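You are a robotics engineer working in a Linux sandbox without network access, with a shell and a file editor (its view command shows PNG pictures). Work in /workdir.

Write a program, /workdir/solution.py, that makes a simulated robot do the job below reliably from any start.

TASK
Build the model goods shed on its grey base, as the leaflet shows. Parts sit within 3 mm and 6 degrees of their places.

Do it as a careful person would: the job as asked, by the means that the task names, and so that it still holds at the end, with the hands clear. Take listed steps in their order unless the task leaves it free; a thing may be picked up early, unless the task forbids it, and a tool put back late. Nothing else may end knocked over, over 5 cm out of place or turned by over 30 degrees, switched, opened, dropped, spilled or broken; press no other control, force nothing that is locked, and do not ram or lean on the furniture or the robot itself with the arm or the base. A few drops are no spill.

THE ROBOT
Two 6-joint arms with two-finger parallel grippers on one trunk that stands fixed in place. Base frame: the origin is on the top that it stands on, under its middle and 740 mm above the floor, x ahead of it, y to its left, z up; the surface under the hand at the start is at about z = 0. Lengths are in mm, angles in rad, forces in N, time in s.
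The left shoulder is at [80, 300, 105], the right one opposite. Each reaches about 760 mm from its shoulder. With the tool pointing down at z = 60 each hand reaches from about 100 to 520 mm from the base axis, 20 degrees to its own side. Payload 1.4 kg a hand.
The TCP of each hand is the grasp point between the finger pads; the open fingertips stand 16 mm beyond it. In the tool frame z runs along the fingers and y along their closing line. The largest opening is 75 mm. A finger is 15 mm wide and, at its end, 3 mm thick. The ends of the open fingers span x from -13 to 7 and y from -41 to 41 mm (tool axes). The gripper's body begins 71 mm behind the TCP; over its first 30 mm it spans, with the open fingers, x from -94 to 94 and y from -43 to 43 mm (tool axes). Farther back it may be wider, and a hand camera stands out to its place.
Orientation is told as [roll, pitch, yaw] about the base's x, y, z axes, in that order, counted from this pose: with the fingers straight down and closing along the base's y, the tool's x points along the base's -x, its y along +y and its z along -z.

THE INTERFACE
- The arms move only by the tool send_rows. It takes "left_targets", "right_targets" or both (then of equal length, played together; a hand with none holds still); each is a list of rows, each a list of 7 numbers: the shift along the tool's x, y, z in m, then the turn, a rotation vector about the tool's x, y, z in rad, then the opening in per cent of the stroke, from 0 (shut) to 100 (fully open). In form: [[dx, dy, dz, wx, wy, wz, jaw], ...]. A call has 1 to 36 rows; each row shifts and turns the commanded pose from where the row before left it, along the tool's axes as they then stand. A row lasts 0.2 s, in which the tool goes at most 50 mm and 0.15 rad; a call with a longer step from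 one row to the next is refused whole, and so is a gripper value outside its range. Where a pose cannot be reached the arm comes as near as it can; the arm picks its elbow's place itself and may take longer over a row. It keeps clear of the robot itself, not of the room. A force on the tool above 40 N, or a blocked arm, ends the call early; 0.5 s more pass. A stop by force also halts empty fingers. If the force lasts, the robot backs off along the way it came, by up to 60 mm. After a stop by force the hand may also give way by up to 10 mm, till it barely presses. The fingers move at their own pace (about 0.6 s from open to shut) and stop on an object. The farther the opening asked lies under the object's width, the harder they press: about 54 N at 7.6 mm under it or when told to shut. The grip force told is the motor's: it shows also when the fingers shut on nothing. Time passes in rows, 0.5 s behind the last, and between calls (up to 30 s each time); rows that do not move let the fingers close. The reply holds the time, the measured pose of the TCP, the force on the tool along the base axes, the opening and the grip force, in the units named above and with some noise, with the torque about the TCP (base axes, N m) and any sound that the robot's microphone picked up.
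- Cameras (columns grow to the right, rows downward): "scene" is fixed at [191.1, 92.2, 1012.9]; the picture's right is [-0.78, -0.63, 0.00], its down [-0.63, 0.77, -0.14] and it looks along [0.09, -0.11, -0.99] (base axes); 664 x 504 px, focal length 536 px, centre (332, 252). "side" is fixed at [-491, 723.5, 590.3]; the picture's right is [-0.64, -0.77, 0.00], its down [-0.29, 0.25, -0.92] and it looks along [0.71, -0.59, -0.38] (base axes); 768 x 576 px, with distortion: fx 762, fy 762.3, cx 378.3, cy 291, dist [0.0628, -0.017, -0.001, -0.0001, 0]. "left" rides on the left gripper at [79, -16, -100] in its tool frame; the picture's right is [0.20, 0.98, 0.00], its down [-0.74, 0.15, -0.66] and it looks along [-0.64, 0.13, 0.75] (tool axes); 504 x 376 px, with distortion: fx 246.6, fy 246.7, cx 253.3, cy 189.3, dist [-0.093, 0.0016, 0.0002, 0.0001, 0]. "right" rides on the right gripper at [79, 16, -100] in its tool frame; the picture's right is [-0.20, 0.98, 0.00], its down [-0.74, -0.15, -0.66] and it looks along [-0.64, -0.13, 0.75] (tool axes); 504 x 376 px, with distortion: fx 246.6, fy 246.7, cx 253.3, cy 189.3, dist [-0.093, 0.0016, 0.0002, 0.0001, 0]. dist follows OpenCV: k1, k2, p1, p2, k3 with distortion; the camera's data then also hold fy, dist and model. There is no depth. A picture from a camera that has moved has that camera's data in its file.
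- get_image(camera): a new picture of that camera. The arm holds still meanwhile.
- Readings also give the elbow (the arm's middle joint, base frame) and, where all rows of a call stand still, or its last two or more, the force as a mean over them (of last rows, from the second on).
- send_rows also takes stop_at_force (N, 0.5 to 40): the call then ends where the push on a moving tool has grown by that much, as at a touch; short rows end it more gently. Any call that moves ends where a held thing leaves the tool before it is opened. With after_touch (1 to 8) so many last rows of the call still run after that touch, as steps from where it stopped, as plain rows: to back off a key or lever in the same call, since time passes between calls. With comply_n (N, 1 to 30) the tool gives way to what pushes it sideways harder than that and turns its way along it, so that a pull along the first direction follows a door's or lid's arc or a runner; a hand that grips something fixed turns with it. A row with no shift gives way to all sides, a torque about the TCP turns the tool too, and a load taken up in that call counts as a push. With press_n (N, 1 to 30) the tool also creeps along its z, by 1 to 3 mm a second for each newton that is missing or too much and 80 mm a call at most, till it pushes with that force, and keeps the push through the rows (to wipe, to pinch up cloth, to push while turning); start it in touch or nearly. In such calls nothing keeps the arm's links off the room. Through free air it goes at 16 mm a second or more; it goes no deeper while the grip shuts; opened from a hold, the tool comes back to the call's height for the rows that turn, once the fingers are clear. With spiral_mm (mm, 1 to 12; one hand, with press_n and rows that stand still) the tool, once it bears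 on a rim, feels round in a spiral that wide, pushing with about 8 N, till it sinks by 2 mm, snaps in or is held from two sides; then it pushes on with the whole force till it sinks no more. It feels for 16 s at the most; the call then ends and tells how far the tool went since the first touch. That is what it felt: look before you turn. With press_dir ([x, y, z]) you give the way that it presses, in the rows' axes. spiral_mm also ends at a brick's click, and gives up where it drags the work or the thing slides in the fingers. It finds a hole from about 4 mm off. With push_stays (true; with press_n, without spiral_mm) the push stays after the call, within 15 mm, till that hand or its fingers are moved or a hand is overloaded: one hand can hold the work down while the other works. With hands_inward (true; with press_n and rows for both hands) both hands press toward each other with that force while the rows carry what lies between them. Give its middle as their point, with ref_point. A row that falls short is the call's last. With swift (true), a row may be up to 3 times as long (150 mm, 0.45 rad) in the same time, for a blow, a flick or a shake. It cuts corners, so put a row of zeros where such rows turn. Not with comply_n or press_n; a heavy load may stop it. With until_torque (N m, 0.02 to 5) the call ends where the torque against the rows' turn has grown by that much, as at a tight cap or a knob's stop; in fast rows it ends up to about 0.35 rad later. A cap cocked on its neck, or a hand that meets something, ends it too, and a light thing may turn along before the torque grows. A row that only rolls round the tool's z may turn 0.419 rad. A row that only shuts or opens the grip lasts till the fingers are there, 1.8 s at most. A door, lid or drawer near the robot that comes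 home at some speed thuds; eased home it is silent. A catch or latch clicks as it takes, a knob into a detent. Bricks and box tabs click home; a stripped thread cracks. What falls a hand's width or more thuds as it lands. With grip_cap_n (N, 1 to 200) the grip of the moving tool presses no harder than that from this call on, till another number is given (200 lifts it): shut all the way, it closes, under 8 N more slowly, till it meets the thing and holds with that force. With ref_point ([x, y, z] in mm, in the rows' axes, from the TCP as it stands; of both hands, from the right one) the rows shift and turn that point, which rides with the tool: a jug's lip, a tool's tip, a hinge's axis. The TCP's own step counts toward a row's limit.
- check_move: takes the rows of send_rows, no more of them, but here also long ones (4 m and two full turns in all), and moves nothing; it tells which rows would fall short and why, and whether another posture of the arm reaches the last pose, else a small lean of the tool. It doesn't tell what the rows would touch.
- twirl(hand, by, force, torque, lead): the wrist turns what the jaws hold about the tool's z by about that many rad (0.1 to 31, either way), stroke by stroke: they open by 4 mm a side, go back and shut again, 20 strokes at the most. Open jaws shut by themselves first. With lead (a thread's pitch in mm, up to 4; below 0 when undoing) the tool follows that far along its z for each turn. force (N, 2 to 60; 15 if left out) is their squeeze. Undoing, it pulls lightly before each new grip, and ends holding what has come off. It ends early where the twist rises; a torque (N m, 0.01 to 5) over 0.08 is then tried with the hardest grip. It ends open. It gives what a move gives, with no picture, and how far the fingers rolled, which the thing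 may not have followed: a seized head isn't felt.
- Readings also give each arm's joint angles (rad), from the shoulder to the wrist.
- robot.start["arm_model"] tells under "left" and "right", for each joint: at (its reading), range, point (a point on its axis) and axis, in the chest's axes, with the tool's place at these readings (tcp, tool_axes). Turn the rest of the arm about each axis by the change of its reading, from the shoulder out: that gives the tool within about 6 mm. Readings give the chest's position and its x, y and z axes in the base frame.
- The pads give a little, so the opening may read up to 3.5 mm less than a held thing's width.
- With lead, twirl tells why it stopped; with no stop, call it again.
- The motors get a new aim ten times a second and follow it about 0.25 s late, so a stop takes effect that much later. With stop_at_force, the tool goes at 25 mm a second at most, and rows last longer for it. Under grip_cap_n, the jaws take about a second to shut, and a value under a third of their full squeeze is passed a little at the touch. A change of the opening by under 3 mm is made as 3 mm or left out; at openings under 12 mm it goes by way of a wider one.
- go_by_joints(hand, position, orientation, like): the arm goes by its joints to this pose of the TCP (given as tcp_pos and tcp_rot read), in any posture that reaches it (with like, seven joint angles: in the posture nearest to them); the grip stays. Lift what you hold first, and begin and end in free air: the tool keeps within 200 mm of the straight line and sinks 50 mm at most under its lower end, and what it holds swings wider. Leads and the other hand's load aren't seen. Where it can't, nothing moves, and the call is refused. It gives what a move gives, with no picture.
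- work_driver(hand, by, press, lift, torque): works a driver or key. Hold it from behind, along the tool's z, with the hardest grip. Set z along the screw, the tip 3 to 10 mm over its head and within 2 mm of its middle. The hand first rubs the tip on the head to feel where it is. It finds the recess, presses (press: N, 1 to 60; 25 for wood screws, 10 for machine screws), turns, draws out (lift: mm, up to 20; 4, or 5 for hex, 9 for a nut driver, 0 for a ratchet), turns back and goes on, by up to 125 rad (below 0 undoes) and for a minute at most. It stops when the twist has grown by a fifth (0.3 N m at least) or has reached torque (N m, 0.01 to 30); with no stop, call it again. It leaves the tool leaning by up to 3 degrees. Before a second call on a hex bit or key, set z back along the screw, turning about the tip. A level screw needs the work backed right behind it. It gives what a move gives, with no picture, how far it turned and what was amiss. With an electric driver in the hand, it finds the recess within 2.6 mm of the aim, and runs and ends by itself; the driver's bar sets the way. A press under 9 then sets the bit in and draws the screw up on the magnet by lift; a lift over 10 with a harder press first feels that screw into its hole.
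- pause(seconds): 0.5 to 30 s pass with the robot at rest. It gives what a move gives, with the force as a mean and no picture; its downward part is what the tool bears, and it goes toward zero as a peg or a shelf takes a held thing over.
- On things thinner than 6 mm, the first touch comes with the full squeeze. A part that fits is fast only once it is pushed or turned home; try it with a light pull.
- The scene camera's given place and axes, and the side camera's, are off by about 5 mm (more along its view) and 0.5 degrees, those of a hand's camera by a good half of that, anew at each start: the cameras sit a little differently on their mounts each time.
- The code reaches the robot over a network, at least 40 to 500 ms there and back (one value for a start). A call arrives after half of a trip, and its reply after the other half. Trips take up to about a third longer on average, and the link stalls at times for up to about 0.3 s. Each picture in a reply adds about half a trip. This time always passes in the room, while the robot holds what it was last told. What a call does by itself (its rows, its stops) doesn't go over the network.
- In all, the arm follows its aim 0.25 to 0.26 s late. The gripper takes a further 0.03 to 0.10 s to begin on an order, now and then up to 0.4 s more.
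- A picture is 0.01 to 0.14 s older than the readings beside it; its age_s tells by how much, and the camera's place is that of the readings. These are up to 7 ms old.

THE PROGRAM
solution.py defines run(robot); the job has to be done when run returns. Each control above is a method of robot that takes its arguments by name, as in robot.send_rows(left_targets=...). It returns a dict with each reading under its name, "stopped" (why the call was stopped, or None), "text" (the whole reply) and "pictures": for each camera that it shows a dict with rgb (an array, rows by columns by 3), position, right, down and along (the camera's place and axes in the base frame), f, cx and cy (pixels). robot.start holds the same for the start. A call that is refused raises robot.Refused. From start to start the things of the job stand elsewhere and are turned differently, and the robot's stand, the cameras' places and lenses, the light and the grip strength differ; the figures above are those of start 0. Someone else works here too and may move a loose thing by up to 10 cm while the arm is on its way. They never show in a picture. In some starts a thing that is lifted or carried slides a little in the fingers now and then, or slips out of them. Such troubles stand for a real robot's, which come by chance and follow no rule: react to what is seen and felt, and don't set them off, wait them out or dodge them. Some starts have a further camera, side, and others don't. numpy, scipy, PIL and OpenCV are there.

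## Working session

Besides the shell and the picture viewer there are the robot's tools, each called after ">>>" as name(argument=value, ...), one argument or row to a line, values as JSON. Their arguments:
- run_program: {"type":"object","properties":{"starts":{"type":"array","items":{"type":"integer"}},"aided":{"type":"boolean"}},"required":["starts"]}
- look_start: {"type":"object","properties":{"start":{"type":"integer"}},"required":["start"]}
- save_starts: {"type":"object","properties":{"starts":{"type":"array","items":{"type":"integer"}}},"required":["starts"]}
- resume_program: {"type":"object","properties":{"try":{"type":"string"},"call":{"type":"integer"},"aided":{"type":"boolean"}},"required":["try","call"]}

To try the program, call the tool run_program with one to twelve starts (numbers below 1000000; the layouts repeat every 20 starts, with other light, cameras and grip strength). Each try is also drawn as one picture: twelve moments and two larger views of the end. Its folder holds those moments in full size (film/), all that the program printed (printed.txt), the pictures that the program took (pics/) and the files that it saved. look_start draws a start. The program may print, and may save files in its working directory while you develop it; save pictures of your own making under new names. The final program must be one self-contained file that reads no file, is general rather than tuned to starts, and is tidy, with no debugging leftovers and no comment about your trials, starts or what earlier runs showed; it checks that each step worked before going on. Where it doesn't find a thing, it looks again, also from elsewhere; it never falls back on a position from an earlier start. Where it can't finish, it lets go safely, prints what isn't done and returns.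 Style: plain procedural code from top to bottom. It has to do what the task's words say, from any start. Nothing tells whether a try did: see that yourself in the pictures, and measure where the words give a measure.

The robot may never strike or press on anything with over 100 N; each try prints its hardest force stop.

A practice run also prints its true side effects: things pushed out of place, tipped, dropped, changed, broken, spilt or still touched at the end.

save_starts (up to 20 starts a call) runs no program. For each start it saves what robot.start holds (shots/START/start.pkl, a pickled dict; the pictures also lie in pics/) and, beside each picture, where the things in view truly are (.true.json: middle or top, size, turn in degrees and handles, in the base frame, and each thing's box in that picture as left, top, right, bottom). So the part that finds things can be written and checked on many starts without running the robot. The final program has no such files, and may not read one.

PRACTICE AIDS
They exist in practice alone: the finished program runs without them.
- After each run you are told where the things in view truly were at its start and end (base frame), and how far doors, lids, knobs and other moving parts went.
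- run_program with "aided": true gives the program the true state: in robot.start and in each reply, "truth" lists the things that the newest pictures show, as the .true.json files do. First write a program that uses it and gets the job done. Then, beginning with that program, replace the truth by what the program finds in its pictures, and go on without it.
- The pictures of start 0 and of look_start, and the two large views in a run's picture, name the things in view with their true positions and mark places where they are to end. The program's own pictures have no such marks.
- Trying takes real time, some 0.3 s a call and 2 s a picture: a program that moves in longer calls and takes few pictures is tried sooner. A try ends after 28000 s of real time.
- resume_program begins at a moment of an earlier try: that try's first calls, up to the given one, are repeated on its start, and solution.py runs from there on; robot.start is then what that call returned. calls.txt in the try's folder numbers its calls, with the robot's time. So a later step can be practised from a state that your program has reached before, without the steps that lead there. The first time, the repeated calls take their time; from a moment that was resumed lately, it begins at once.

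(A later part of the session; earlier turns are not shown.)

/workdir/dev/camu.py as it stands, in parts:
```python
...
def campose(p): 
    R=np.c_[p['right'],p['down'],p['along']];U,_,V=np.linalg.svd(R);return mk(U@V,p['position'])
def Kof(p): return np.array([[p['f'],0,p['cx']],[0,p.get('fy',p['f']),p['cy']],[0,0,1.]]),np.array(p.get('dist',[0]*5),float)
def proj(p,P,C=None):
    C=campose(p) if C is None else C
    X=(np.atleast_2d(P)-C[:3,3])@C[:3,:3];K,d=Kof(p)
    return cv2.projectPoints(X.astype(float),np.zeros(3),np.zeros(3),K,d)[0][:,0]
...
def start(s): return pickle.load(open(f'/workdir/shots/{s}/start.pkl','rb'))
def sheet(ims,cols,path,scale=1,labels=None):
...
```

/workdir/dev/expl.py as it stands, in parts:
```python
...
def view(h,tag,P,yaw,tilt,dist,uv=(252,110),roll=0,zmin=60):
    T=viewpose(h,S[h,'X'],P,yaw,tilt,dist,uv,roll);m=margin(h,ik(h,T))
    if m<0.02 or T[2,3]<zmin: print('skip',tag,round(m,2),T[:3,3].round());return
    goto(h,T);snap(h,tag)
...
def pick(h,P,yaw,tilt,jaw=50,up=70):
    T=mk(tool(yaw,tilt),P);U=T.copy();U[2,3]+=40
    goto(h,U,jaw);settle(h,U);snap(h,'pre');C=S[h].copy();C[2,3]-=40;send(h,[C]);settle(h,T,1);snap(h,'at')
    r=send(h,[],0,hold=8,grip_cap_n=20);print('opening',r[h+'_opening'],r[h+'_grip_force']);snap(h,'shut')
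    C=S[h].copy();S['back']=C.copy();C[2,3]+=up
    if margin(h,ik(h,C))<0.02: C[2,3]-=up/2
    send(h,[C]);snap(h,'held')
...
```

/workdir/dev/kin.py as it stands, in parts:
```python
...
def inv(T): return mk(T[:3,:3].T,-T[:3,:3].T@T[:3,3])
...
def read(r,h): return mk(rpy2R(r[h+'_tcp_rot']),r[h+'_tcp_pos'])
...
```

View /workdir/v/a.png

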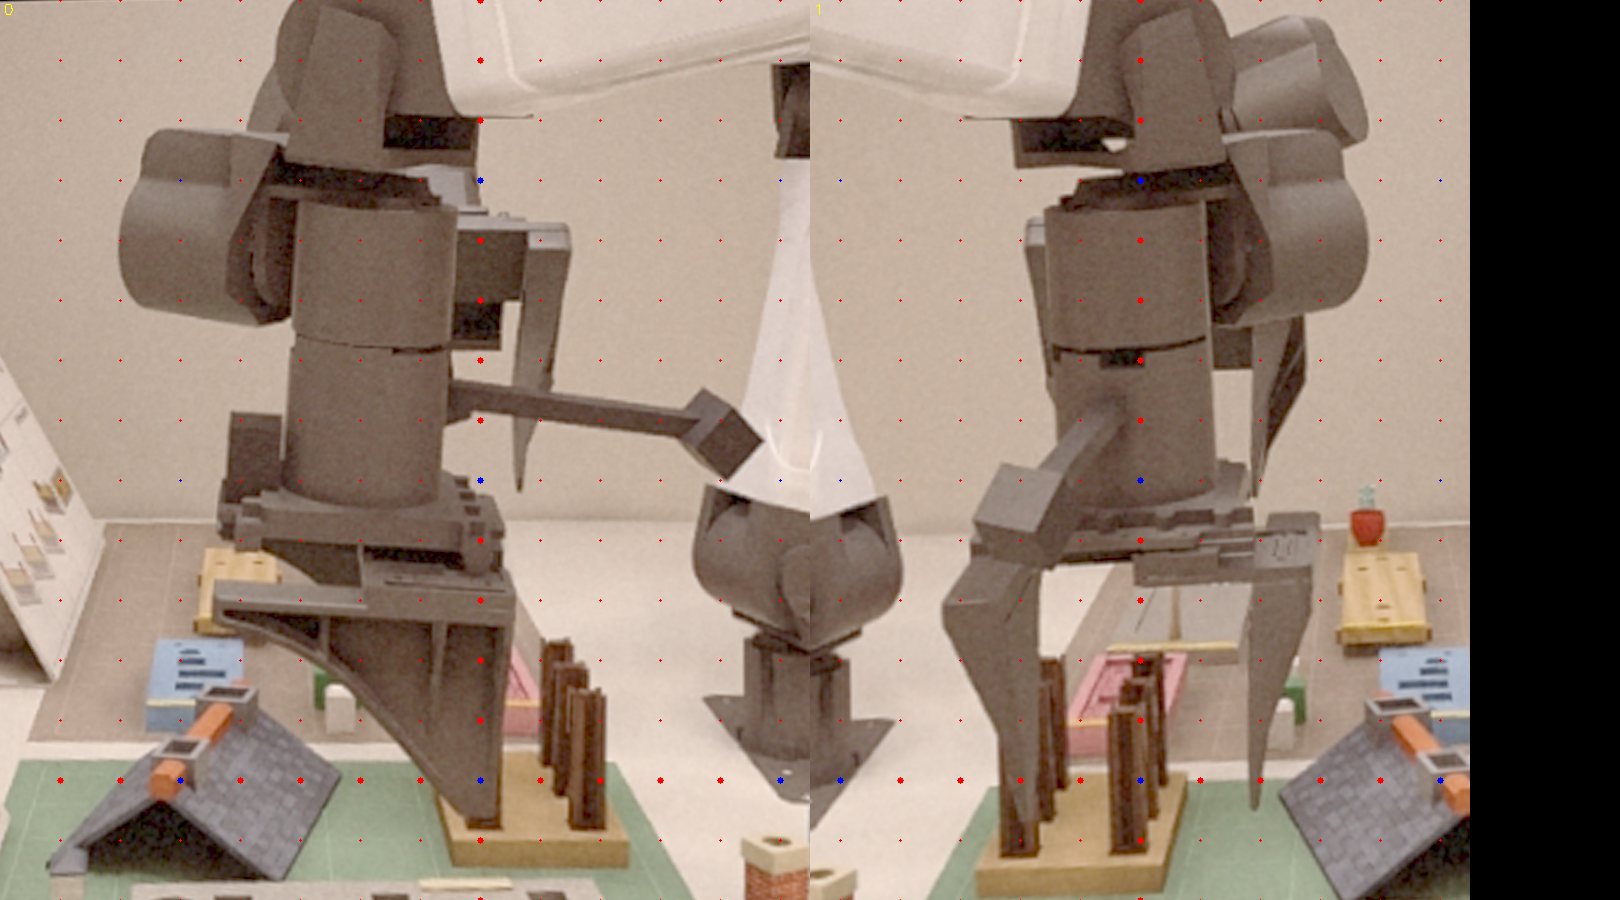

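View /workdir/v/b.png

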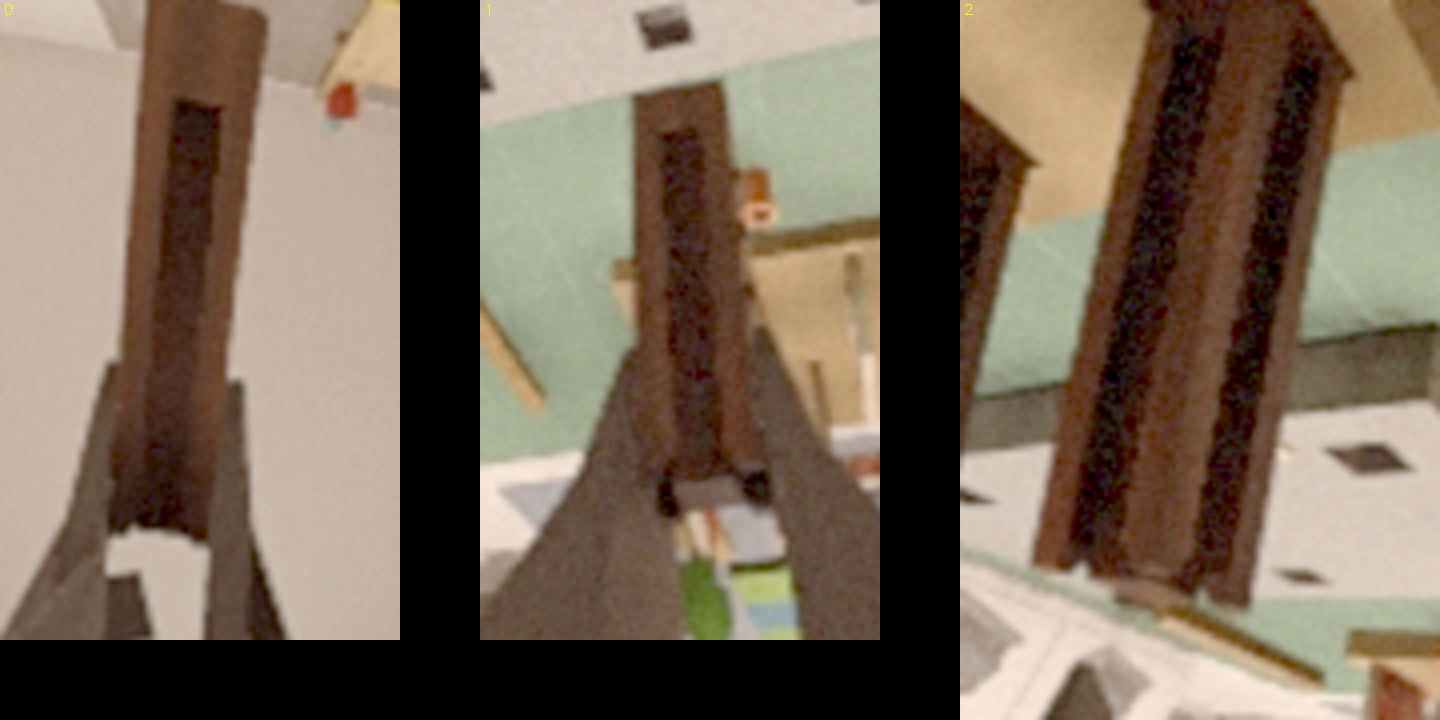

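```bash
cd /workdir/dev; mkdir -p src; cat > src/a_math.py <<'EOF'
"""Builds the model goods shed as its leaflet shows. Lengths are in mm, angles in rad.

The fixed camera finds the parts. The hand cameras then fit solid models of the parts to the
edges in their pictures, which tells where the hand, the held part and its seat truly are.
"""
import itertools

import cv2
import numpy as np
from scipy.spatial import ConvexHull
from scipy.spatial.transform import Rotation

DEG = np.pi / 180


# ---------------------------------------------------------------- poses

def rotation(vector):
    return cv2.Rodrigues(np.asarray(vector, float))[0]


def rotation_vector(R):
    return Rotation.from_matrix(R).as_rotvec()


def rot_x(a):
    c, s = np.cos(a), np.sin(a)
    return np.array([[1, 0, 0], [0, c, -s], [0, s, c]])


def rot_y(a):
    c, s = np.cos(a), np.sin(a)
    return np.array([[c, 0, s], [0, 1, 0], [-s, 0, c]])


def rot_z(a):
    c, s = np.cos(a), np.sin(a)
    return np.array([[c, -s, 0], [s, c, 0], [0, 0, 1]])


def pose(R, p=(0, 0, 0)):
    T = np.eye(4)
    T[:3, :3], T[:3, 3] = R, p
    return T


def at(x=0.0, y=0.0, z=0.0, yaw=0.0):
    return pose(rot_z(yaw), (x, y, z))


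def inverse(T):
    return pose(T[:3, :3].T, -T[:3, :3].T @ T[:3, 3])


def apply(T, points):
    return np.asarray(points, float) @ T[:3, :3].T + T[:3, 3]


def nudge(six):
    """The pose of a small shift and turn."""
    return pose(rotation(six[3:]), six[:3])


def offset(A, B):
    """The shift and turn that lead from pose A to pose B, in the axes of A."""
    D = inverse(A) @ B
    return np.r_[D[:3, 3], rotation_vector(D[:3, :3])]


def yaw_of(T):
    return np.arctan2(T[1, 0] - T[0, 1], T[0, 0] + T[1, 1])


def lean_of(T):
    return np.arccos(np.clip(T[2, 2], -1, 1))


def spread(x, y, z, roll, pitch, yaw):
    """The covariance of a pose, from deviations in mm and degrees."""
    return np.diag(np.square([x, y, z, roll * DEG, pitch * DEG, yaw * DEG]))


def unit(v):
    return v / np.maximum(np.linalg.norm(v, axis=-1, keepdims=True), 1e-9)
EOF
cat > src/b_shapes.py <<'EOF'


# ---------------------------------------------------------------- solid models

# The usual colour of each paint on a face that looks up, and on an upright face.
PAINTS = {
    "table": ((205, 175, 155), (205, 175, 155)),
    "mat": ((95, 115, 80), (95, 115, 80)),
    "stone": ((160, 140, 125), (62, 52, 40)),
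    "hole": ((70, 60, 50), (40, 32, 25)),
    "step": ((215, 175, 130), (120, 95, 65)),
    "rack": ((160, 110, 55), (80, 52, 24)),
    "post": ((80, 50, 38), (32, 15, 9)),
    "brick": ((140, 50, 30), (88, 28, 14)),
    "cream": ((220, 185, 150), (125, 98, 68)),
    "plaster": ((220, 185, 150), (145, 112, 78)),
    "joinery": ((130, 105, 75), (75, 58, 38)),
    "beam": ((160, 105, 50), (75, 45, 20)),
    "slate": ((75, 66, 72), (45, 40, 42)),
    "ridge": ((175, 72, 35), (100, 36, 16)),
    "lead": ((120, 105, 100), (55, 46, 40)),
    "louvre": ((150, 130, 110), (85, 70, 55)),
    "clay": ((180, 85, 42), (95, 38, 16)),
    "blue": ((60, 82, 115), (25, 35, 52)),
    "finger": ((50, 40, 35), (42, 33, 28)),
    "paper": ((215, 185, 165), (200, 170, 150)),
}
PAINT_NAMES = list(PAINTS)
PAINT_COLOURS = np.array(list(PAINTS.values()), float)


def solid(points, paint, faces=None):
    """A convex solid; faces is another paint for the sides that look along y."""
    points = np.array(points, float)
    hull = ConvexHull(points)
    planes = hull.equations[np.unique(hull.equations.round(4) + 0.0, axis=0, return_index=True)[1]]
    corners = points[hull.vertices]
    lies_on = np.abs(corners @ planes[:, :3].T + planes[:, 3]) < 0.02
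    edges = [(corners[i], corners[j]) for i, j in itertools.combinations(range(len(corners)), 2)
             if (lies_on[i] & lies_on[j]).sum() > 1]
    paints = [PAINT_NAMES.index(faces if faces and abs(n[1]) > 0.99 else paint) for n in planes]
    return {"planes": planes, "paints": paints, "edges": edges, "corners": corners}


def box(xs, ys, zs, paint, faces=None):
    return solid(list(itertools.product(xs, ys, zs)), paint, faces)


def block(x, y, zs, paint, faces=None):
    """A box of this length and width, centred on the z axis."""
    return box((-x / 2, x / 2), (-y / 2, y / 2), zs, paint, faces)


def drum(radius, zs, paint, x=0.0, y=0.0, sides=20):
    turns = np.arange(sides) * 2 * np.pi / sides
    return solid([(x + radius * np.cos(a), y + radius * np.sin(a), z) for a in turns for z in zs], paint)


def plate(outline, thickness, paint, faces):
    """An outline in x and z, made thick along y."""
    return solid([(x, y, z) for x, z in outline for y in (-thickness / 2, thickness / 2)], paint, faces)


def pierced(xs, ys, zs, holes, floor, paint):
    """A slab with oblong holes (x0, x1, y0, y1) that reach down to the floor, as boxes."""
    solids = [box(xs, ys, (zs[0], floor), paint)]
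    cuts = sorted({*ys, *(y for hole in holes for y in hole[2:])})
    for y0, y1 in zip(cuts, cuts[1:]):
        gaps = sorted(x for hole in holes if hole[2] <= y0 < hole[3] for x in hole[:2])
        ends = [xs[0], *gaps, xs[1]]
        solids += [box(span, (y0, y1), (floor, zs[1]), paint) for span in zip(ends[::2], ends[1::2])]
    return solids + [box(hole[:2], hole[2:], (floor, floor + 0.05), "hole") for hole in holes]


def shape(solids, pitch=2.0):
    """Packs solids for ray casting, and strews points along their edges."""
    width = max(len(s["planes"]) for s in solids)
    planes = np.tile([0, 0, 0, -1.0], (len(solids), width, 1))
    paints = np.zeros((len(solids), width), int)
    points, ways = [], []
    for i, s in enumerate(solids):
        planes[i, :len(s["planes"])], paints[i, :len(s["planes"])] = s["planes"], s["paints"]
        for a, b in s["edges"]:
            count = int(np.linalg.norm(b - a) / pitch + 0.3)
            points += [a + (b - a) * (k + 0.5) / count for k in range(count)]
            ways += [unit(b - a)] * count
    points, ways = np.array(points), np.array(ways)
    depth = np.einsum("nc,skc->nsk", points, planes[..., :3]) + planes[..., 3]
    outside = depth.max(2).min(1) > -0.02
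    corners = np.concatenate([s["corners"] for s in solids])
    return {"planes": planes, "paints": paints, "points": points[outside], "ways": ways[outside],
            "corners": corners, "low": corners.min(0), "high": corners.max(0)}
EOF
cat > src/d_vision.py <<'EOF'


# ---------------------------------------------------------------- the map of things

# Every thing, tool and camera is a frame: its pose in its parent, and how sure that pose is.
FRAMES = {}


def put(name, T, cov, parent=None, form=None):
    form = form or FRAMES.get(name, {}).get("form")
    FRAMES[name] = {"T": T, "cov": cov, "parent": parent, "form": form}


def lineage(name):
    return [name] + lineage(FRAMES[name]["parent"]) if name else []


def where(name):
    frame = FRAMES[name]
    return where(frame["parent"]) @ frame["T"] if frame["parent"] else frame["T"]


def things():
    return [name for name, frame in FRAMES.items() if frame["form"]]


# ---------------------------------------------------------------- pictures and rays

def camera_pose(picture):
    left, _, right = np.linalg.svd(np.c_[picture["right"], picture["down"], picture["along"]])
    return pose(left @ right, picture["position"])


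def make_view(name, picture):
    rgb = picture["rgb"].astype(np.float32)
    return {"camera": name, "rgb": rgb, "size": np.array(rgb.shape[1::-1]), "slopes": {},
            "focal": np.array([picture["f"], picture.get("fy", picture["f"])]),
            "centre": np.array([picture["cx"], picture["cy"]]),
            "dist": np.array(picture.get("dist", np.zeros(5)), float)}


def distort(view, xy):
    k1, k2, p1, p2, k3 = view["dist"]
    x, y = xy[..., 0], xy[..., 1]
    r2 = np.minimum(x * x + y * y, 3.0)
    gain = 1 + r2 * (k1 + r2 * (k2 + r2 * k3))
    return np.stack([x * gain + 2 * p1 * x * y + p2 * (r2 + 2 * x * x),
                     y * gain + 2 * p2 * x * y + p1 * (r2 + 2 * y * y)], -1)


def project(view, points):
    """The pixels of points that are given in the camera's axes."""
    return distort(view, points[..., :2] / np.maximum(points[..., 2:], 1.0)) * view["focal"] + view["centre"]


def rays(view, pixels):
    """The directions, in the camera's axes and with z = 1, of these pixels."""
    wanted = (pixels - view["centre"]) / view["focal"]
    xy = wanted.copy()
    for _ in range(12):
        xy += wanted - distort(view, xy)
    return np.concatenate([xy, np.ones_like(xy[..., :1])], -1)


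def cast(C, directions, names):
    """What rays from the camera pose C meet first: depth, index into names and usual colour."""
    count = len(directions)
    falling = directions @ C[2, :3]
    depth = np.where(falling < -1e-3, (-0.3 - C[2, 3]) / np.minimum(falling, -1e-3), 1e4)
    owner, paint, upward = np.full(count, -1), np.zeros(count, int), np.ones(count)
    for index, name in enumerate(names):
        form, T = FRAMES[name]["form"], where(name)
        local = inverse(T) @ C
        origin, ways = local[:3, 3], directions @ local[:3, :3].T + 1e-9
        a, b = (form["low"] - 0.1 - origin) / ways, (form["high"] + 0.1 - origin) / ways
        enter, leave = np.minimum(a, b).max(1), np.maximum(a, b).min(1)
        near = np.flatnonzero((enter < leave) & (leave > 0) & (enter < depth))
        if not len(near):
            continue
        normals = form["planes"][..., :3]
        rate = (ways[near] @ normals.reshape(-1, 3).T).reshape(len(near), *normals.shape[:2]) + 1e-12
        reach = -(normals @ origin + form["planes"][..., 3]) / rate
        entering = np.where(rate < 0, reach, -1e9)
        enter = entering.max(2)
        enter[(enter > np.where(rate > 0, reach, 1e9).min(2)) | (enter < 0)] = 1e9
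        first, each = enter.argmin(1), np.arange(len(near))
        hit = enter[each, first] < depth[near]
        face, chosen = entering[each, first].argmax(1)[hit], near[hit]
        depth[chosen], owner[chosen] = enter[each, first][hit], index
        paint[chosen] = form["paints"][first[hit], face]
        upward[chosen] = normals[first[hit], face] @ T[2, :3]
    lit = np.clip(upward, 0, 1)[:, None]
    return depth, owner, PAINT_COLOURS[paint, 0] * lit + PAINT_COLOURS[paint, 1] * (1 - lit)


def tone(rgb):
    """Colours on a scale where a step is the same in light and shade."""
    return np.log(rgb + 25.0)


def expected_edges(view, names, spacing=3.0):
    """The edge points of these things that the camera should see, with the colours on either side."""
    C, everything = where(view["camera"]), things()
    found = []
    for index, name in enumerate(names):
        form, T = FRAMES[name]["form"], inverse(C) @ where(name)
        seen = apply(T, form["points"])
        pixels = project(view, seen)
        along = project(view, seen + 0.5 * form["ways"] @ T[:3, :3].T) - pixels
        keep = (seen[:, 2] > 15) & (pixels > 3).all(1) & (pixels < view["size"] - 4).all(1)
        keep &= np.linalg.norm(along, axis=1) * seen[:, 2] > 0.08 * view["focal"][0]
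        found.append(np.c_[np.full(len(seen), index), form["points"], seen, pixels, unit(along)[:, ::-1] * (1, -1)][keep])
    found = np.concatenate(found)
    cells = np.c_[found[:, 0], found[:, 7:9] // spacing, found[:, 6] // 4, np.abs(found[:, 9]) // 0.25]
    found = found[np.unique(cells.astype(int) @ [10 ** 11, 10 ** 8, 10 ** 5, 10, 1], return_index=True)[1]]
    found = found[cast(C, found[:, 4:7] / found[:, 6:7], everything)[0] > found[:, 6] - 0.4]
    pixels, across = found[:, 7:9], found[:, 9:11]
    steps = np.array([-2.2, -0.15, 0.15, 2.2])[:, None, None]
    _, owner, colour = cast(C, rays(view, (pixels + steps * across).reshape(-1, 2)), everything)
    owner, colour = owner.reshape(4, -1), colour.reshape(4, -1, 3)
    jumps = np.linalg.norm(np.diff(colour, axis=0), axis=2)
    own = np.array([everything.index(name) for name in names])[found[:, 0].astype(int)]
    strength = np.linalg.norm(tone(colour[2]) - tone(colour[1]), axis=1)
    keep = (strength > 0.3) & (jumps[1] > 2.5 * np.maximum(jumps[0], jumps[2])) & (owner[1:3] == own).any(0)
    return {"names": names, "index": found[keep, 0].astype(int), "points": found[keep, 1:4],
            "across": across[keep], "before": colour[1, keep], "after": colour[2, keep]}


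def edge_pixels(view, edges, free):
    """The pixels of the edge points, and how they move with small nudges of the free frames."""
    C, placed = where(view["camera"]), np.zeros_like(edges["points"])
    for index, name in enumerate(edges["names"]):
        placed[edges["index"] == index] = apply(where(name), edges["points"][edges["index"] == index])
    seen = apply(inverse(C), placed)
    pixels = project(view, seen)
    gains = np.stack([(project(view, seen + 0.01 * axis) - pixels) / 0.01 for axis in C[:3, :3]], -1)
    moves = np.zeros((len(placed), 2, 6 * len(free)))
    for k, name in enumerate(free):
        signs = np.array([name in lineage(other) for other in edges["names"]], float) - (name in lineage(view["camera"]))
        F = where(name)
        shifts = gains @ F[:3, :3] * signs[edges["index"], None, None]
        moves[..., 6 * k:6 * k + 6] = np.concatenate([shifts, np.cross(apply(inverse(F), placed)[:, None], shifts)], -1)
    return pixels, moves


def sample(image, pixels):
    pixels = pixels.astype(np.float32)
    return cv2.remap(image, pixels[..., 0], pixels[..., 1], cv2.INTER_LINEAR, borderMode=cv2.BORDER_REPLICATE)


def slopes(view, blur):
    """The change of tone along x and y over about four blur widths."""
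    if blur not in view["slopes"]:
        soft = cv2.GaussianBlur(tone(view["rgb"]), (0, 0), blur)
        view["slopes"][blur] = [cv2.Sobel(soft, cv2.CV_32F, dx, 1 - dx, scale=np.hypot(blur, 1.2) * 2.5 / 8) for dx in (1, 0)]
    return view["slopes"][blur]


def likeness(change, wanted):
    """From 0 to 1: how well changes of tone match the wanted ones in direction and size."""
    size = np.linalg.norm(wanted, axis=-1)
    along = (change * wanted).sum(-1) / size
    aside = np.maximum((change * change).sum(-1) - along * along, 0)
    return np.clip(along / (0.6 * size), 0, 1) / (1 + aside / (0.02 + 0.12 * along * along))


def search(view, names, free, rng):
    """Finds roughly, within their uncertainty, where the free frames must be to fit the picture."""
    edges = expected_edges(view, names, 5.0)
    if len(edges["index"]) < 8:
        return
    weights = 1 / np.sqrt(np.bincount(edges["index"])[edges["index"]] + 30.0)
    some = rng.choice(len(weights), min(len(weights), 220), replace=False, p=weights / weights.sum())
    edges = {key: value if key == "names" else value[some] for key, value in edges.items()}
    pixels, moves = edge_pixels(view, edges, free)
    root = np.zeros((6 * len(free),) * 2)
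    for k, name in enumerate(free):
        root[6 * k:6 * k + 6, 6 * k:6 * k + 6] = np.linalg.cholesky(FRAMES[name]["cov"])
    moves = moves.reshape(-1, len(root)) @ root
    _, sizes, axes = np.linalg.svd(moves / np.sqrt(len(pixels)), full_matrices=False)
    axes, sizes = axes[sizes > 0.25], sizes[sizes > 0.25]
    if not len(sizes):
        return
    moves, wanted = moves @ axes.T, (tone(edges["after"]) - tone(edges["before"])).astype(np.float32)
    across = edges["across"].astype(np.float32)
    tries = rng.normal(size=(1200, len(sizes))) * np.where(np.arange(len(sizes)) < 3, 1.3, 0.6)
    tries[0] = 0
    for blur in (4.0, 4.0, 2.5, 2.5, 1.5, 1.5, 1.0):
        if blur > 1.5 and blur > 0.8 * sizes[0]:
            continue
        spots = pixels + (tries @ moves.T).reshape(len(tries), -1, 2)
        dx, dy = slopes(view, blur)
        change = sample(dx, spots) * across[:, :1] + sample(dy, spots) * across[:, 1:]
        score = likeness(change, wanted).mean(1) - 0.004 * (tries ** 2).sum(1)
        best = tries[np.argsort(-score)[:12]]
        tries = np.repeat(best, 30, axis=0)
        tries += rng.normal(size=tries.shape) * np.minimum(0.55 * blur / sizes, 0.6)
        tries[::30] = best
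    for name, six in zip(free, (root @ axes.T @ best[0]).reshape(-1, 6)):
        FRAMES[name]["T"] = FRAMES[name]["T"] @ nudge(six)


def measure(view, edges, pixels, reach):
    """For each edge point, how far across it the picture's own edge lies, and how alike that is."""
    across, steps = edges["across"], np.arange(-reach - 2, reach + 2.1, 0.5)
    spots = pixels[:, None] + steps[:, None] * across[:, None]
    along = across[:, None, ::-1] * (1, -1)
    line = sum(sample(view["rgb"], spots + k * along) for k in (-1.3, 0, 1.3)) / 3
    alike = likeness(tone(line[:, 8:]) - tone(line[:, :-8]), (tone(edges["after"]) - tone(edges["before"]))[:, None])
    rise = np.einsum("nsc,nc->ns", line[:, 4:] + line[:, 3:-1] - line[:, 1:-3] - line[:, :-4], unit(edges["after"] - edges["before"]))
    before, middle, after = rise[:, 1:-3], rise[:, 2:-2], rise[:, 3:-1]
    worth = alike * ((middle >= before) & (middle > after)) * np.clip(middle / (middle.max(1, keepdims=True) + 1e-3), 0, 1) ** 0.5
    steps, each = steps[4:-4], np.arange(len(pixels))
    k = (worth * np.exp(-0.5 * (steps / (0.6 * reach)) ** 2)).argmax(1)
    between = 0.5 * (before - after)[each, k] / np.minimum((before - 2 * middle + after)[each, k], -1e-3)
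    return steps[k] + 0.5 * np.clip(between, -1, 1), worth[each, k]


def fit(view, names, free, priors=None):
    """Moves the free frames till the edges of the named things lie on the picture's.

    Returns, for each thing, how many edge points should show and which share of them does,
    and the covariance of the free frames.
    """
    priors = priors or [FRAMES[name]["T"] for name in free]
    trust = np.zeros((6 * len(free),) * 2)
    for k, name in enumerate(free):
        trust[6 * k:6 * k + 6, 6 * k:6 * k + 6] = np.linalg.inv(FRAMES[name]["cov"])
    known = trust
    for reach, softness in ((5.0, 1.5), (3.5, 0.8), (2.5, 0.5)):
        edges = expected_edges(view, names)
        if not len(edges["index"]):
            return {name: (0, 0.0) for name in names}, np.linalg.inv(trust)
        pixels, moves = edge_pixels(view, edges, free)
        misses, worth = measure(view, edges, pixels, reach)
        rates = np.einsum("nc,nck->nk", edges["across"], moves)
        strayed = np.ravel([offset(prior, FRAMES[name]["T"]) for name, prior in zip(free, priors)])
        step = np.zeros(len(trust))
        for width in softness * np.array([3, 2, 1.4, 1, 1]):
            weights = worth ** 2 / (1 + ((misses - rates @ step) / width) ** 2) ** 2 / 0.6 ** 2
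            known = trust + (rates.T * weights) @ rates
            step = np.linalg.solve(known, rates.T @ (weights * misses) - trust @ strayed)
        for name, six in zip(free, step.reshape(-1, 6)):
            FRAMES[name]["T"] = FRAMES[name]["T"] @ nudge(six)
    shown = (np.abs(misses - rates @ step) < 1.0) & (worth > 0.3)
    counts = np.bincount(edges["index"], minlength=len(names))
    shares = np.bincount(edges["index"], shown, len(names)) / np.maximum(counts, 1)
    return dict(zip(names, zip(counts, shares))), np.linalg.inv(known)
EOF
cd /workdir/dev; python3 -c "
from camu import *
def top(p,x0,x1,y0,y1,z,s=4):
    X,Y=np.meshgrid(np.arange(x1,x0,-1/s),np.arange(y1,y0,-1/s),indexing='ij')
    m=proj(p,np.c_[X.ravel(),Y.ravel(),np.full(X.size,z)]).astype(np.float32).reshape(*X.shape,2)
    im=cv2.remap(p['rgb'],m[...,0],m[...,1],cv2.INTER_CUBIC)
    for x in range(x0,x1,20):
        for y in range(y0,y1,20): cv2.circle(im,(int((y1-y)*s),int((x1-x)*s)),3 if x%100==0 and y%100==0 else 1,(0,255,255),-1)
    return im
sheet([top(start(9)['pictures']['scene'],200,580,-400,320,16,2.6)],1,'../v/a.png')
"
```

```text
(no output)
```

View /workdir/v/a.png

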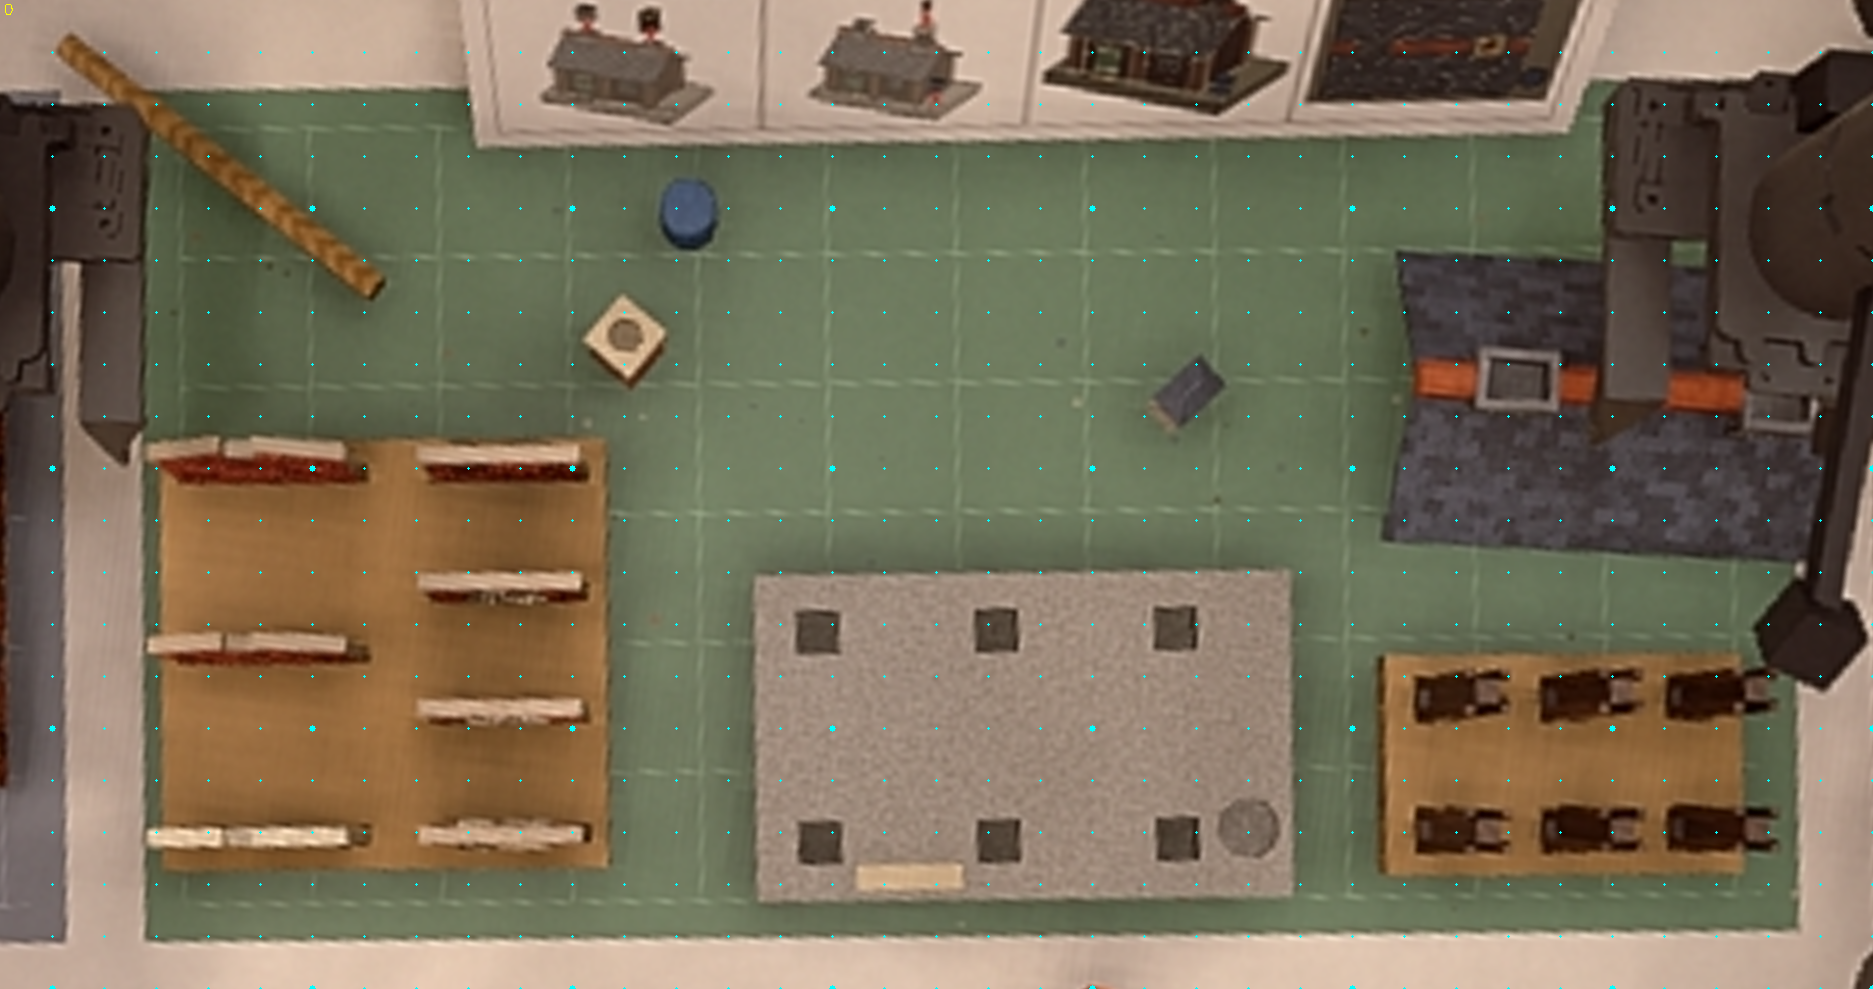

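```bash
cd /workdir/dev; cat > lab.py <<'EOF'
import glob,pickle,json,sys,time,os
for _f in ['a_math','b_shapes','d_vision']: exec(open(f'/workdir/dev/src/{_f}.py').read())
import kin
from camu import sheet,start
np.set_printoptions(precision=2,suppress=True,linewidth=200)
PAR=dict(sx=-10.5,sp=68.,sy=40.,sw=17.,sd=14.,bx=204.,by=124.,bz=20.,stx0=-64.,stx1=-24.,sty0=-58.,sty1=-49.,stz=1.5,
 rx=84.,ry=138.,rz=16.,rh=18.,qx=165.,qy=172.,qoy=0.,qz=16.,
 pw=16.,ph=75.,core=8.,coret=8.,rib=4.,ribt=3.,
 pl=59.,pt=6.,pz=61.,gl=71.,gs=64.,gz=92.,gn=6.,gd=12.,
 f0=5.,f1=5.5,f2=6.,f3=8.,t0=2.5,t1=6.,t2=12.,t3=22.,k0=-3.,k1=-18.,k2=-35.,fz=16.,i0=0.,i1=0.,i2=0.,i3=0.,
 ml=330.,mw=645.,
 rl=164.,rw=56.,re=3.,rr=42.,rgw=7.,rgz=47.,rgb=40.,cx=50.,cw=29.,cv=23.,cz=52.,ci=2.5,cf=42.,bl=152.,bw=10.,bh=15.)
if os.path.exists('/workdir/dev/par.json'): PAR.update(json.load(open('/workdir/dev/par.json')))
def forms(P,only=None):
    g=type('g',(),P);F={}
    def base():
        socks=[(g.sx+i*g.sp-g.sw/2,g.sx+i*g.sp+g.sw/2,j*g.sy-g.sw/2,j*g.sy+g.sw/2) for i in(-1,0,1) for j in(-1,1)]
        return pierced((-g.bx/2,g.bx/2),(-g.by/2,g.by/2),(0,g.bz),socks,g.bz-g.sd,'stone')+[box((g.stx0,g.stx1),(g.sty0,g.sty1),(g.bz,g.bz+g.stz),'step')]
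    def prack(): return pierced((-g.rx/2,g.rx/2),(-g.ry/2,g.ry/2),(0,g.rz),[(x-g.rh/2,x+g.rh/2,y-g.rh/2,y+g.rh/2) for x in(-25,25) for y in(-48,0,48)],4,'rack')
    def qrack(): return [box((-g.qx/2,g.qx/2),(g.qoy-g.qy/2,g.qoy+g.qy/2),(0,g.qz),'rack')]
    def post():
        w=g.pw/2;S=[block(g.pw,g.pw,(0,14),'post'),block(g.core,g.core,(14,g.ph-5),'post'),solid([(a*c/2,b*c/2,z) for a in(-1,1) for b in(-1,1) for c,z in((g.core,g.ph-5),(g.coret,g.ph))],'post')]
        for a in(-1,1):
            for b in(-1,1): S.append(solid([(a*x,b*y,z) for r,z in((g.rib,14),(g.rib,g.ph-5),(g.ribt,g.ph)) for x in(w,w-r) for y in(w,w-r)],'post'))
        return S
    def panel(): return [block(g.pl,g.pt,(0,g.pz),'cream','brick')]
    def window(): return panel()+[block(30,9,(20,48),'joinery')]
    def door(): return panel()+[block(38,11,(0,48),'joinery')]
    def gable(face='brick'):
        h=g.gl/2
        return [plate([(-h,0),(h,0),(h,g.gs),(-h,g.gs),(g.gn,g.gz-g.gd),(-g.gn,g.gz-g.gd)],g.pt,'cream',face)]+[plate([(a*h,g.gs),(a*g.gn,g.gz),(a*g.gn,g.gs)],g.pt,'cream',face) for a in(-1,1)]
    def partition(): return gable('plaster')
    def beam(): return [block(g.bl,g.bw,(0,g.bh),'beam')]
    def roof():
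        S=[solid([(x,a*y,z) for x in(-g.rl/2,g.rl/2) for y,z in((g.rw,g.re),(g.rw-2,0),(0,g.rr),(0,g.rr-4))],'slate') for a in(-1,1)]
        for x0,x1 in((-g.rl/2,-g.cx-g.cw/2),(-g.cx+g.cw/2,g.cx-g.cw/2),(g.cx+g.cw/2,g.rl/2)):
            S.append(solid([(x,a*y,z) for x in(x0,x1) for a in(-1,1) for y,z in((g.rgw,g.rgb-5),(g.rgw,g.rgb),(g.rgw/2,g.rgz))],'ridge'))
        for a in(-1,1): S+=pierced((a*g.cx-g.cw/2,a*g.cx+g.cw/2),(-g.cv/2,g.cv/2),(33,g.cz),[(a*g.cx-g.cw/2+g.ci,a*g.cx+g.cw/2-g.ci,-g.cv/2+g.ci,g.cv/2-g.ci)],g.cf,'lead')
        return S
    def finger(s):
        R=[(g.fz,g.f0,g.k0,g.i0,g.t0),(0,g.f1,g.k1,g.i1,g.t1),(-20,g.f2,g.k2,g.i2,g.t2),(-55,g.f3,-90,g.i3,g.t3),(-75,g.f3,-90,g.i3,g.t3)]
        return [solid([(x,s*y,z) for z,f,k,i,t in R[n:n+2] for x in(f,k) for y in(i,t)],'finger') for n in range(4)]
    def finger0(): return finger(-1)
    def finger1(): return finger(1)
    def mat(): return [block(g.ml,g.mw,(-0.2,0),'mat')]
    for k,f in list(locals().items()):
        if callable(f) and k not in('g','finger') and (only is None or k in only): F[k]=shape(f(),4.0 if k=='mat' else 1.5)
    return F
KIND={'goods shed base':'base','grooved timber post':'post','door panel':'door','window panel':'window','plain brick panel':'panel','plastered partition':'partition','brick gable':'gable','ridge beam':'beam','slate roof':'roof'}
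def world(truth,F):
    FRAMES.clear();K={}
    for i,t in enumerate(truth):
        k=KIND[t['name']];n=f'{k}{i}';K[n]=k
        put(n,at(*t['centre'][:2],t['foot_top_z'][0],t['yaw']*DEG),spread(.6,.6,.02,.02,.02,.5) if k in('base','roof','beam') else spread(.5,.5,.02,.1,.1,.5),form=F[k])
    x,y=truth[1]['centre'][0]+25,truth[1]['centre'][1]-48
    for n,T in(('prack',at(x,y)),('qrack',at(x+45,y+450)),('mat',at(x+100,y+220))): put(n,T,spread(.3,.3,.02,.02,.02,.1) if n=='prack' else spread(3,3,.02,.02,.02,.1),form=F[n]);K[n]=n
    return K
def hand(l,F,K,mount=None):
    h=l['hand'];T=kin.read(l['read'],h);o=l['read'][h+'_opening']
    put(h,T,spread(6,6,6,3,3,3));put('cam',inverse(T)@camera_pose(l['pic']) if mount is None else mount,spread(2,2,2,.2,.2,.2),h)
    for i,s in enumerate((-1,1)): put(f'finger{i}',at(0,s*o/2),spread(.01,.3,.01,.01,.01,.01),h,F[f'finger{i}']);K[f'finger{i}']=f'finger{i}'
    return make_view('cam',l['pic'])
def overlay(view,names,s=2,crop=None,gam=0.7):
    im=(255*(view['rgb']/255)**gam).astype(np.uint8);im=cv2.resize(im,None,fx=s,fy=s,interpolation=cv2.INTER_CUBIC)
    e=expected_edges(view,names)
    if len(e['index']):
        px,_=edge_pixels(view,e,[]);m,w=measure(view,e,px,2.5)
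        for p,a,b in zip(px,m,w): cv2.circle(im,tuple(int(round(v*16)) for v in (p+.5)*s-.5),14,(0,255,0) if abs(a)<1 and b>.3 else (255,255,0) if b>.3 else (255,0,255),-1,cv2.LINE_AA,4)
    return im if crop is None else im[int(crop[2]*s):int(crop[3]*s),int(crop[0]*s):int(crop[1]*s)]
def runlog(n): return pickle.load(open(glob.glob(f'/workdir/runs/{n:03d}_*')[0]+'/log.pkl','rb'))
def truth_of(s): return json.load(open(f'/workdir/shots/{s%20}/pics/000_scene.true.json'))['things']
EOF
cat > t1.py <<'EOF'
from lab import *
F=forms(PAR);rng=np.random.default_rng(0);ims=[]
L=runlog(4)
for i in (2,3,4,6,10,11,12,13):
    l=L[i];K=world(truth_of(16),F);v=hand(l,F,K);h=l['hand'];T0=where(h).copy()
    names=[n for n in things() if not n.startswith('finger')]
    t=time.time();search(v,names,[h],rng);t1=time.time();r,c=fit(v,names,[h],[T0]);t2=time.time()
    o=offset(T0,where(h));print(i,h,o[:3],o[3:]/DEG,round(t1-t,2),round(t2-t1,2),{k:(int(a),round(float(b),2)) for k,(a,b) in r.items() if a>30})
    ims.append(overlay(v,things(),1.3,(0,504,0,280)))
sheet(ims,3,'../v/a.png')
EOF
python3 t1.py | cut -c1-330
```

```text
2 left [ -3.7  -11.2    0.56] [ 1.29 -4.77  0.77] 0.2 0.35 {'base0': (394, 0.71), 'post1': (55, 0.76), 'post4': (75, 0.65), 'post5': (43, 0.72), 'post6': (71, 0.83), 'beam14': (86, 0.14), 'roof15': (145, 0.34), 'prack': (195, 0.58), 'mat': (152, 0.77)}
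3 left [ 7.27 -9.79 -0.73] [ 4.33 -3.47  1.06] 0.15 0.26 {'base0': (353, 0.73), 'post4': (78, 0.88), 'panel10': (57, 0.79), 'beam14': (120, 0.0), 'roof15': (207, 0.4), 'prack': (40, 0.57), 'qrack': (125, 0.5), 'mat': (138, 0.57)}
4 left [-11.5   -3.86   0.41] [-3.26 -4.28  0.67] 0.15 0.28 {'base0': (227, 0.66), 'post1': (38, 0.82), 'door7': (61, 0.66), 'window8': (104, 0.75), 'window9': (132, 0.64), 'panel10': (103, 0.83), 'gable12': (52, 0.19), 'gable13': (54, 0.37), 'beam14': (201, 0.02), 'prack': (112, 0.76), 'qrack': (94, 0.46), 'mat': (129, 1.0)}
6 left [ 0.23  2.92 -0.3 ] [ 1.47 -5.06  0.66] 0.14 0.18 {'base0': (187, 0.6), 'door7': (140, 0.5), 'window8': (121, 0.66), 'window9': (75, 0.85), 'partition11': (111, 0.17), 'gable12': (111, 0.38), 'gable13': (62, 0.68), 'beam14': (33, 0.39), 'qrack': (196, 0.5), 'mat': (90, 0.73)}
10 left [0.48 0.94 2.32] [ 1.8  -5.6   1.08] 0.12 0.1 {'base0': (77, 0.34), 'window9': (39, 1.0), 'panel10': (102, 0.69), 'gable13': (129, 0.29), 'beam14': (179, 0.04), 'qrack': (69, 0.01), 'mat': (132, 1.0)}
11 right [ 0.28  1.98 -2.8 ] [-0.38 -0.04 -1.29] 0.19 0.4 {'base0': (382, 0.7), 'post1': (110, 0.81), 'post2': (104, 0.62), 'post3': (104, 0.8), 'post4': (79, 0.77), 'post5': (95, 0.85), 'post6': (74, 0.82), 'roof15': (126, 0.36), 'prack': (283, 0.76), 'mat': (145, 0.38)}
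12 right [-0.49  3.4  -2.51] [-0.51 -0.22 -1.21] 0.2 0.46 {'base0': (217, 0.71), 'post1': (118, 0.9), 'post2': (114, 0.76), 'post3': (75, 0.68), 'post4': (81, 0.89), 'post5': (87, 0.76), 'post6': (109, 0.64), 'panel10': (44, 0.0), 'gable12': (49, 0.0), 'gable13': (46, 0.15), 'roof15': (401, 0.22), 'prack': (156, 0.68), 'qrack': 
13 right [-0.78  5.18 -3.04] [-0.35 -0.3  -1.32] 0.17 0.36 {'base0': (352, 0.73), 'post1': (85, 0.78), 'post2': (38, 1.0), 'post4': (80, 0.8), 'post5': (87, 0.98), 'beam14': (118, 0.36), 'roof15': (414, 0.48), 'prack': (109, 0.7), 'qrack': (48, 0.5), 'mat': (159, 0.68)}
```

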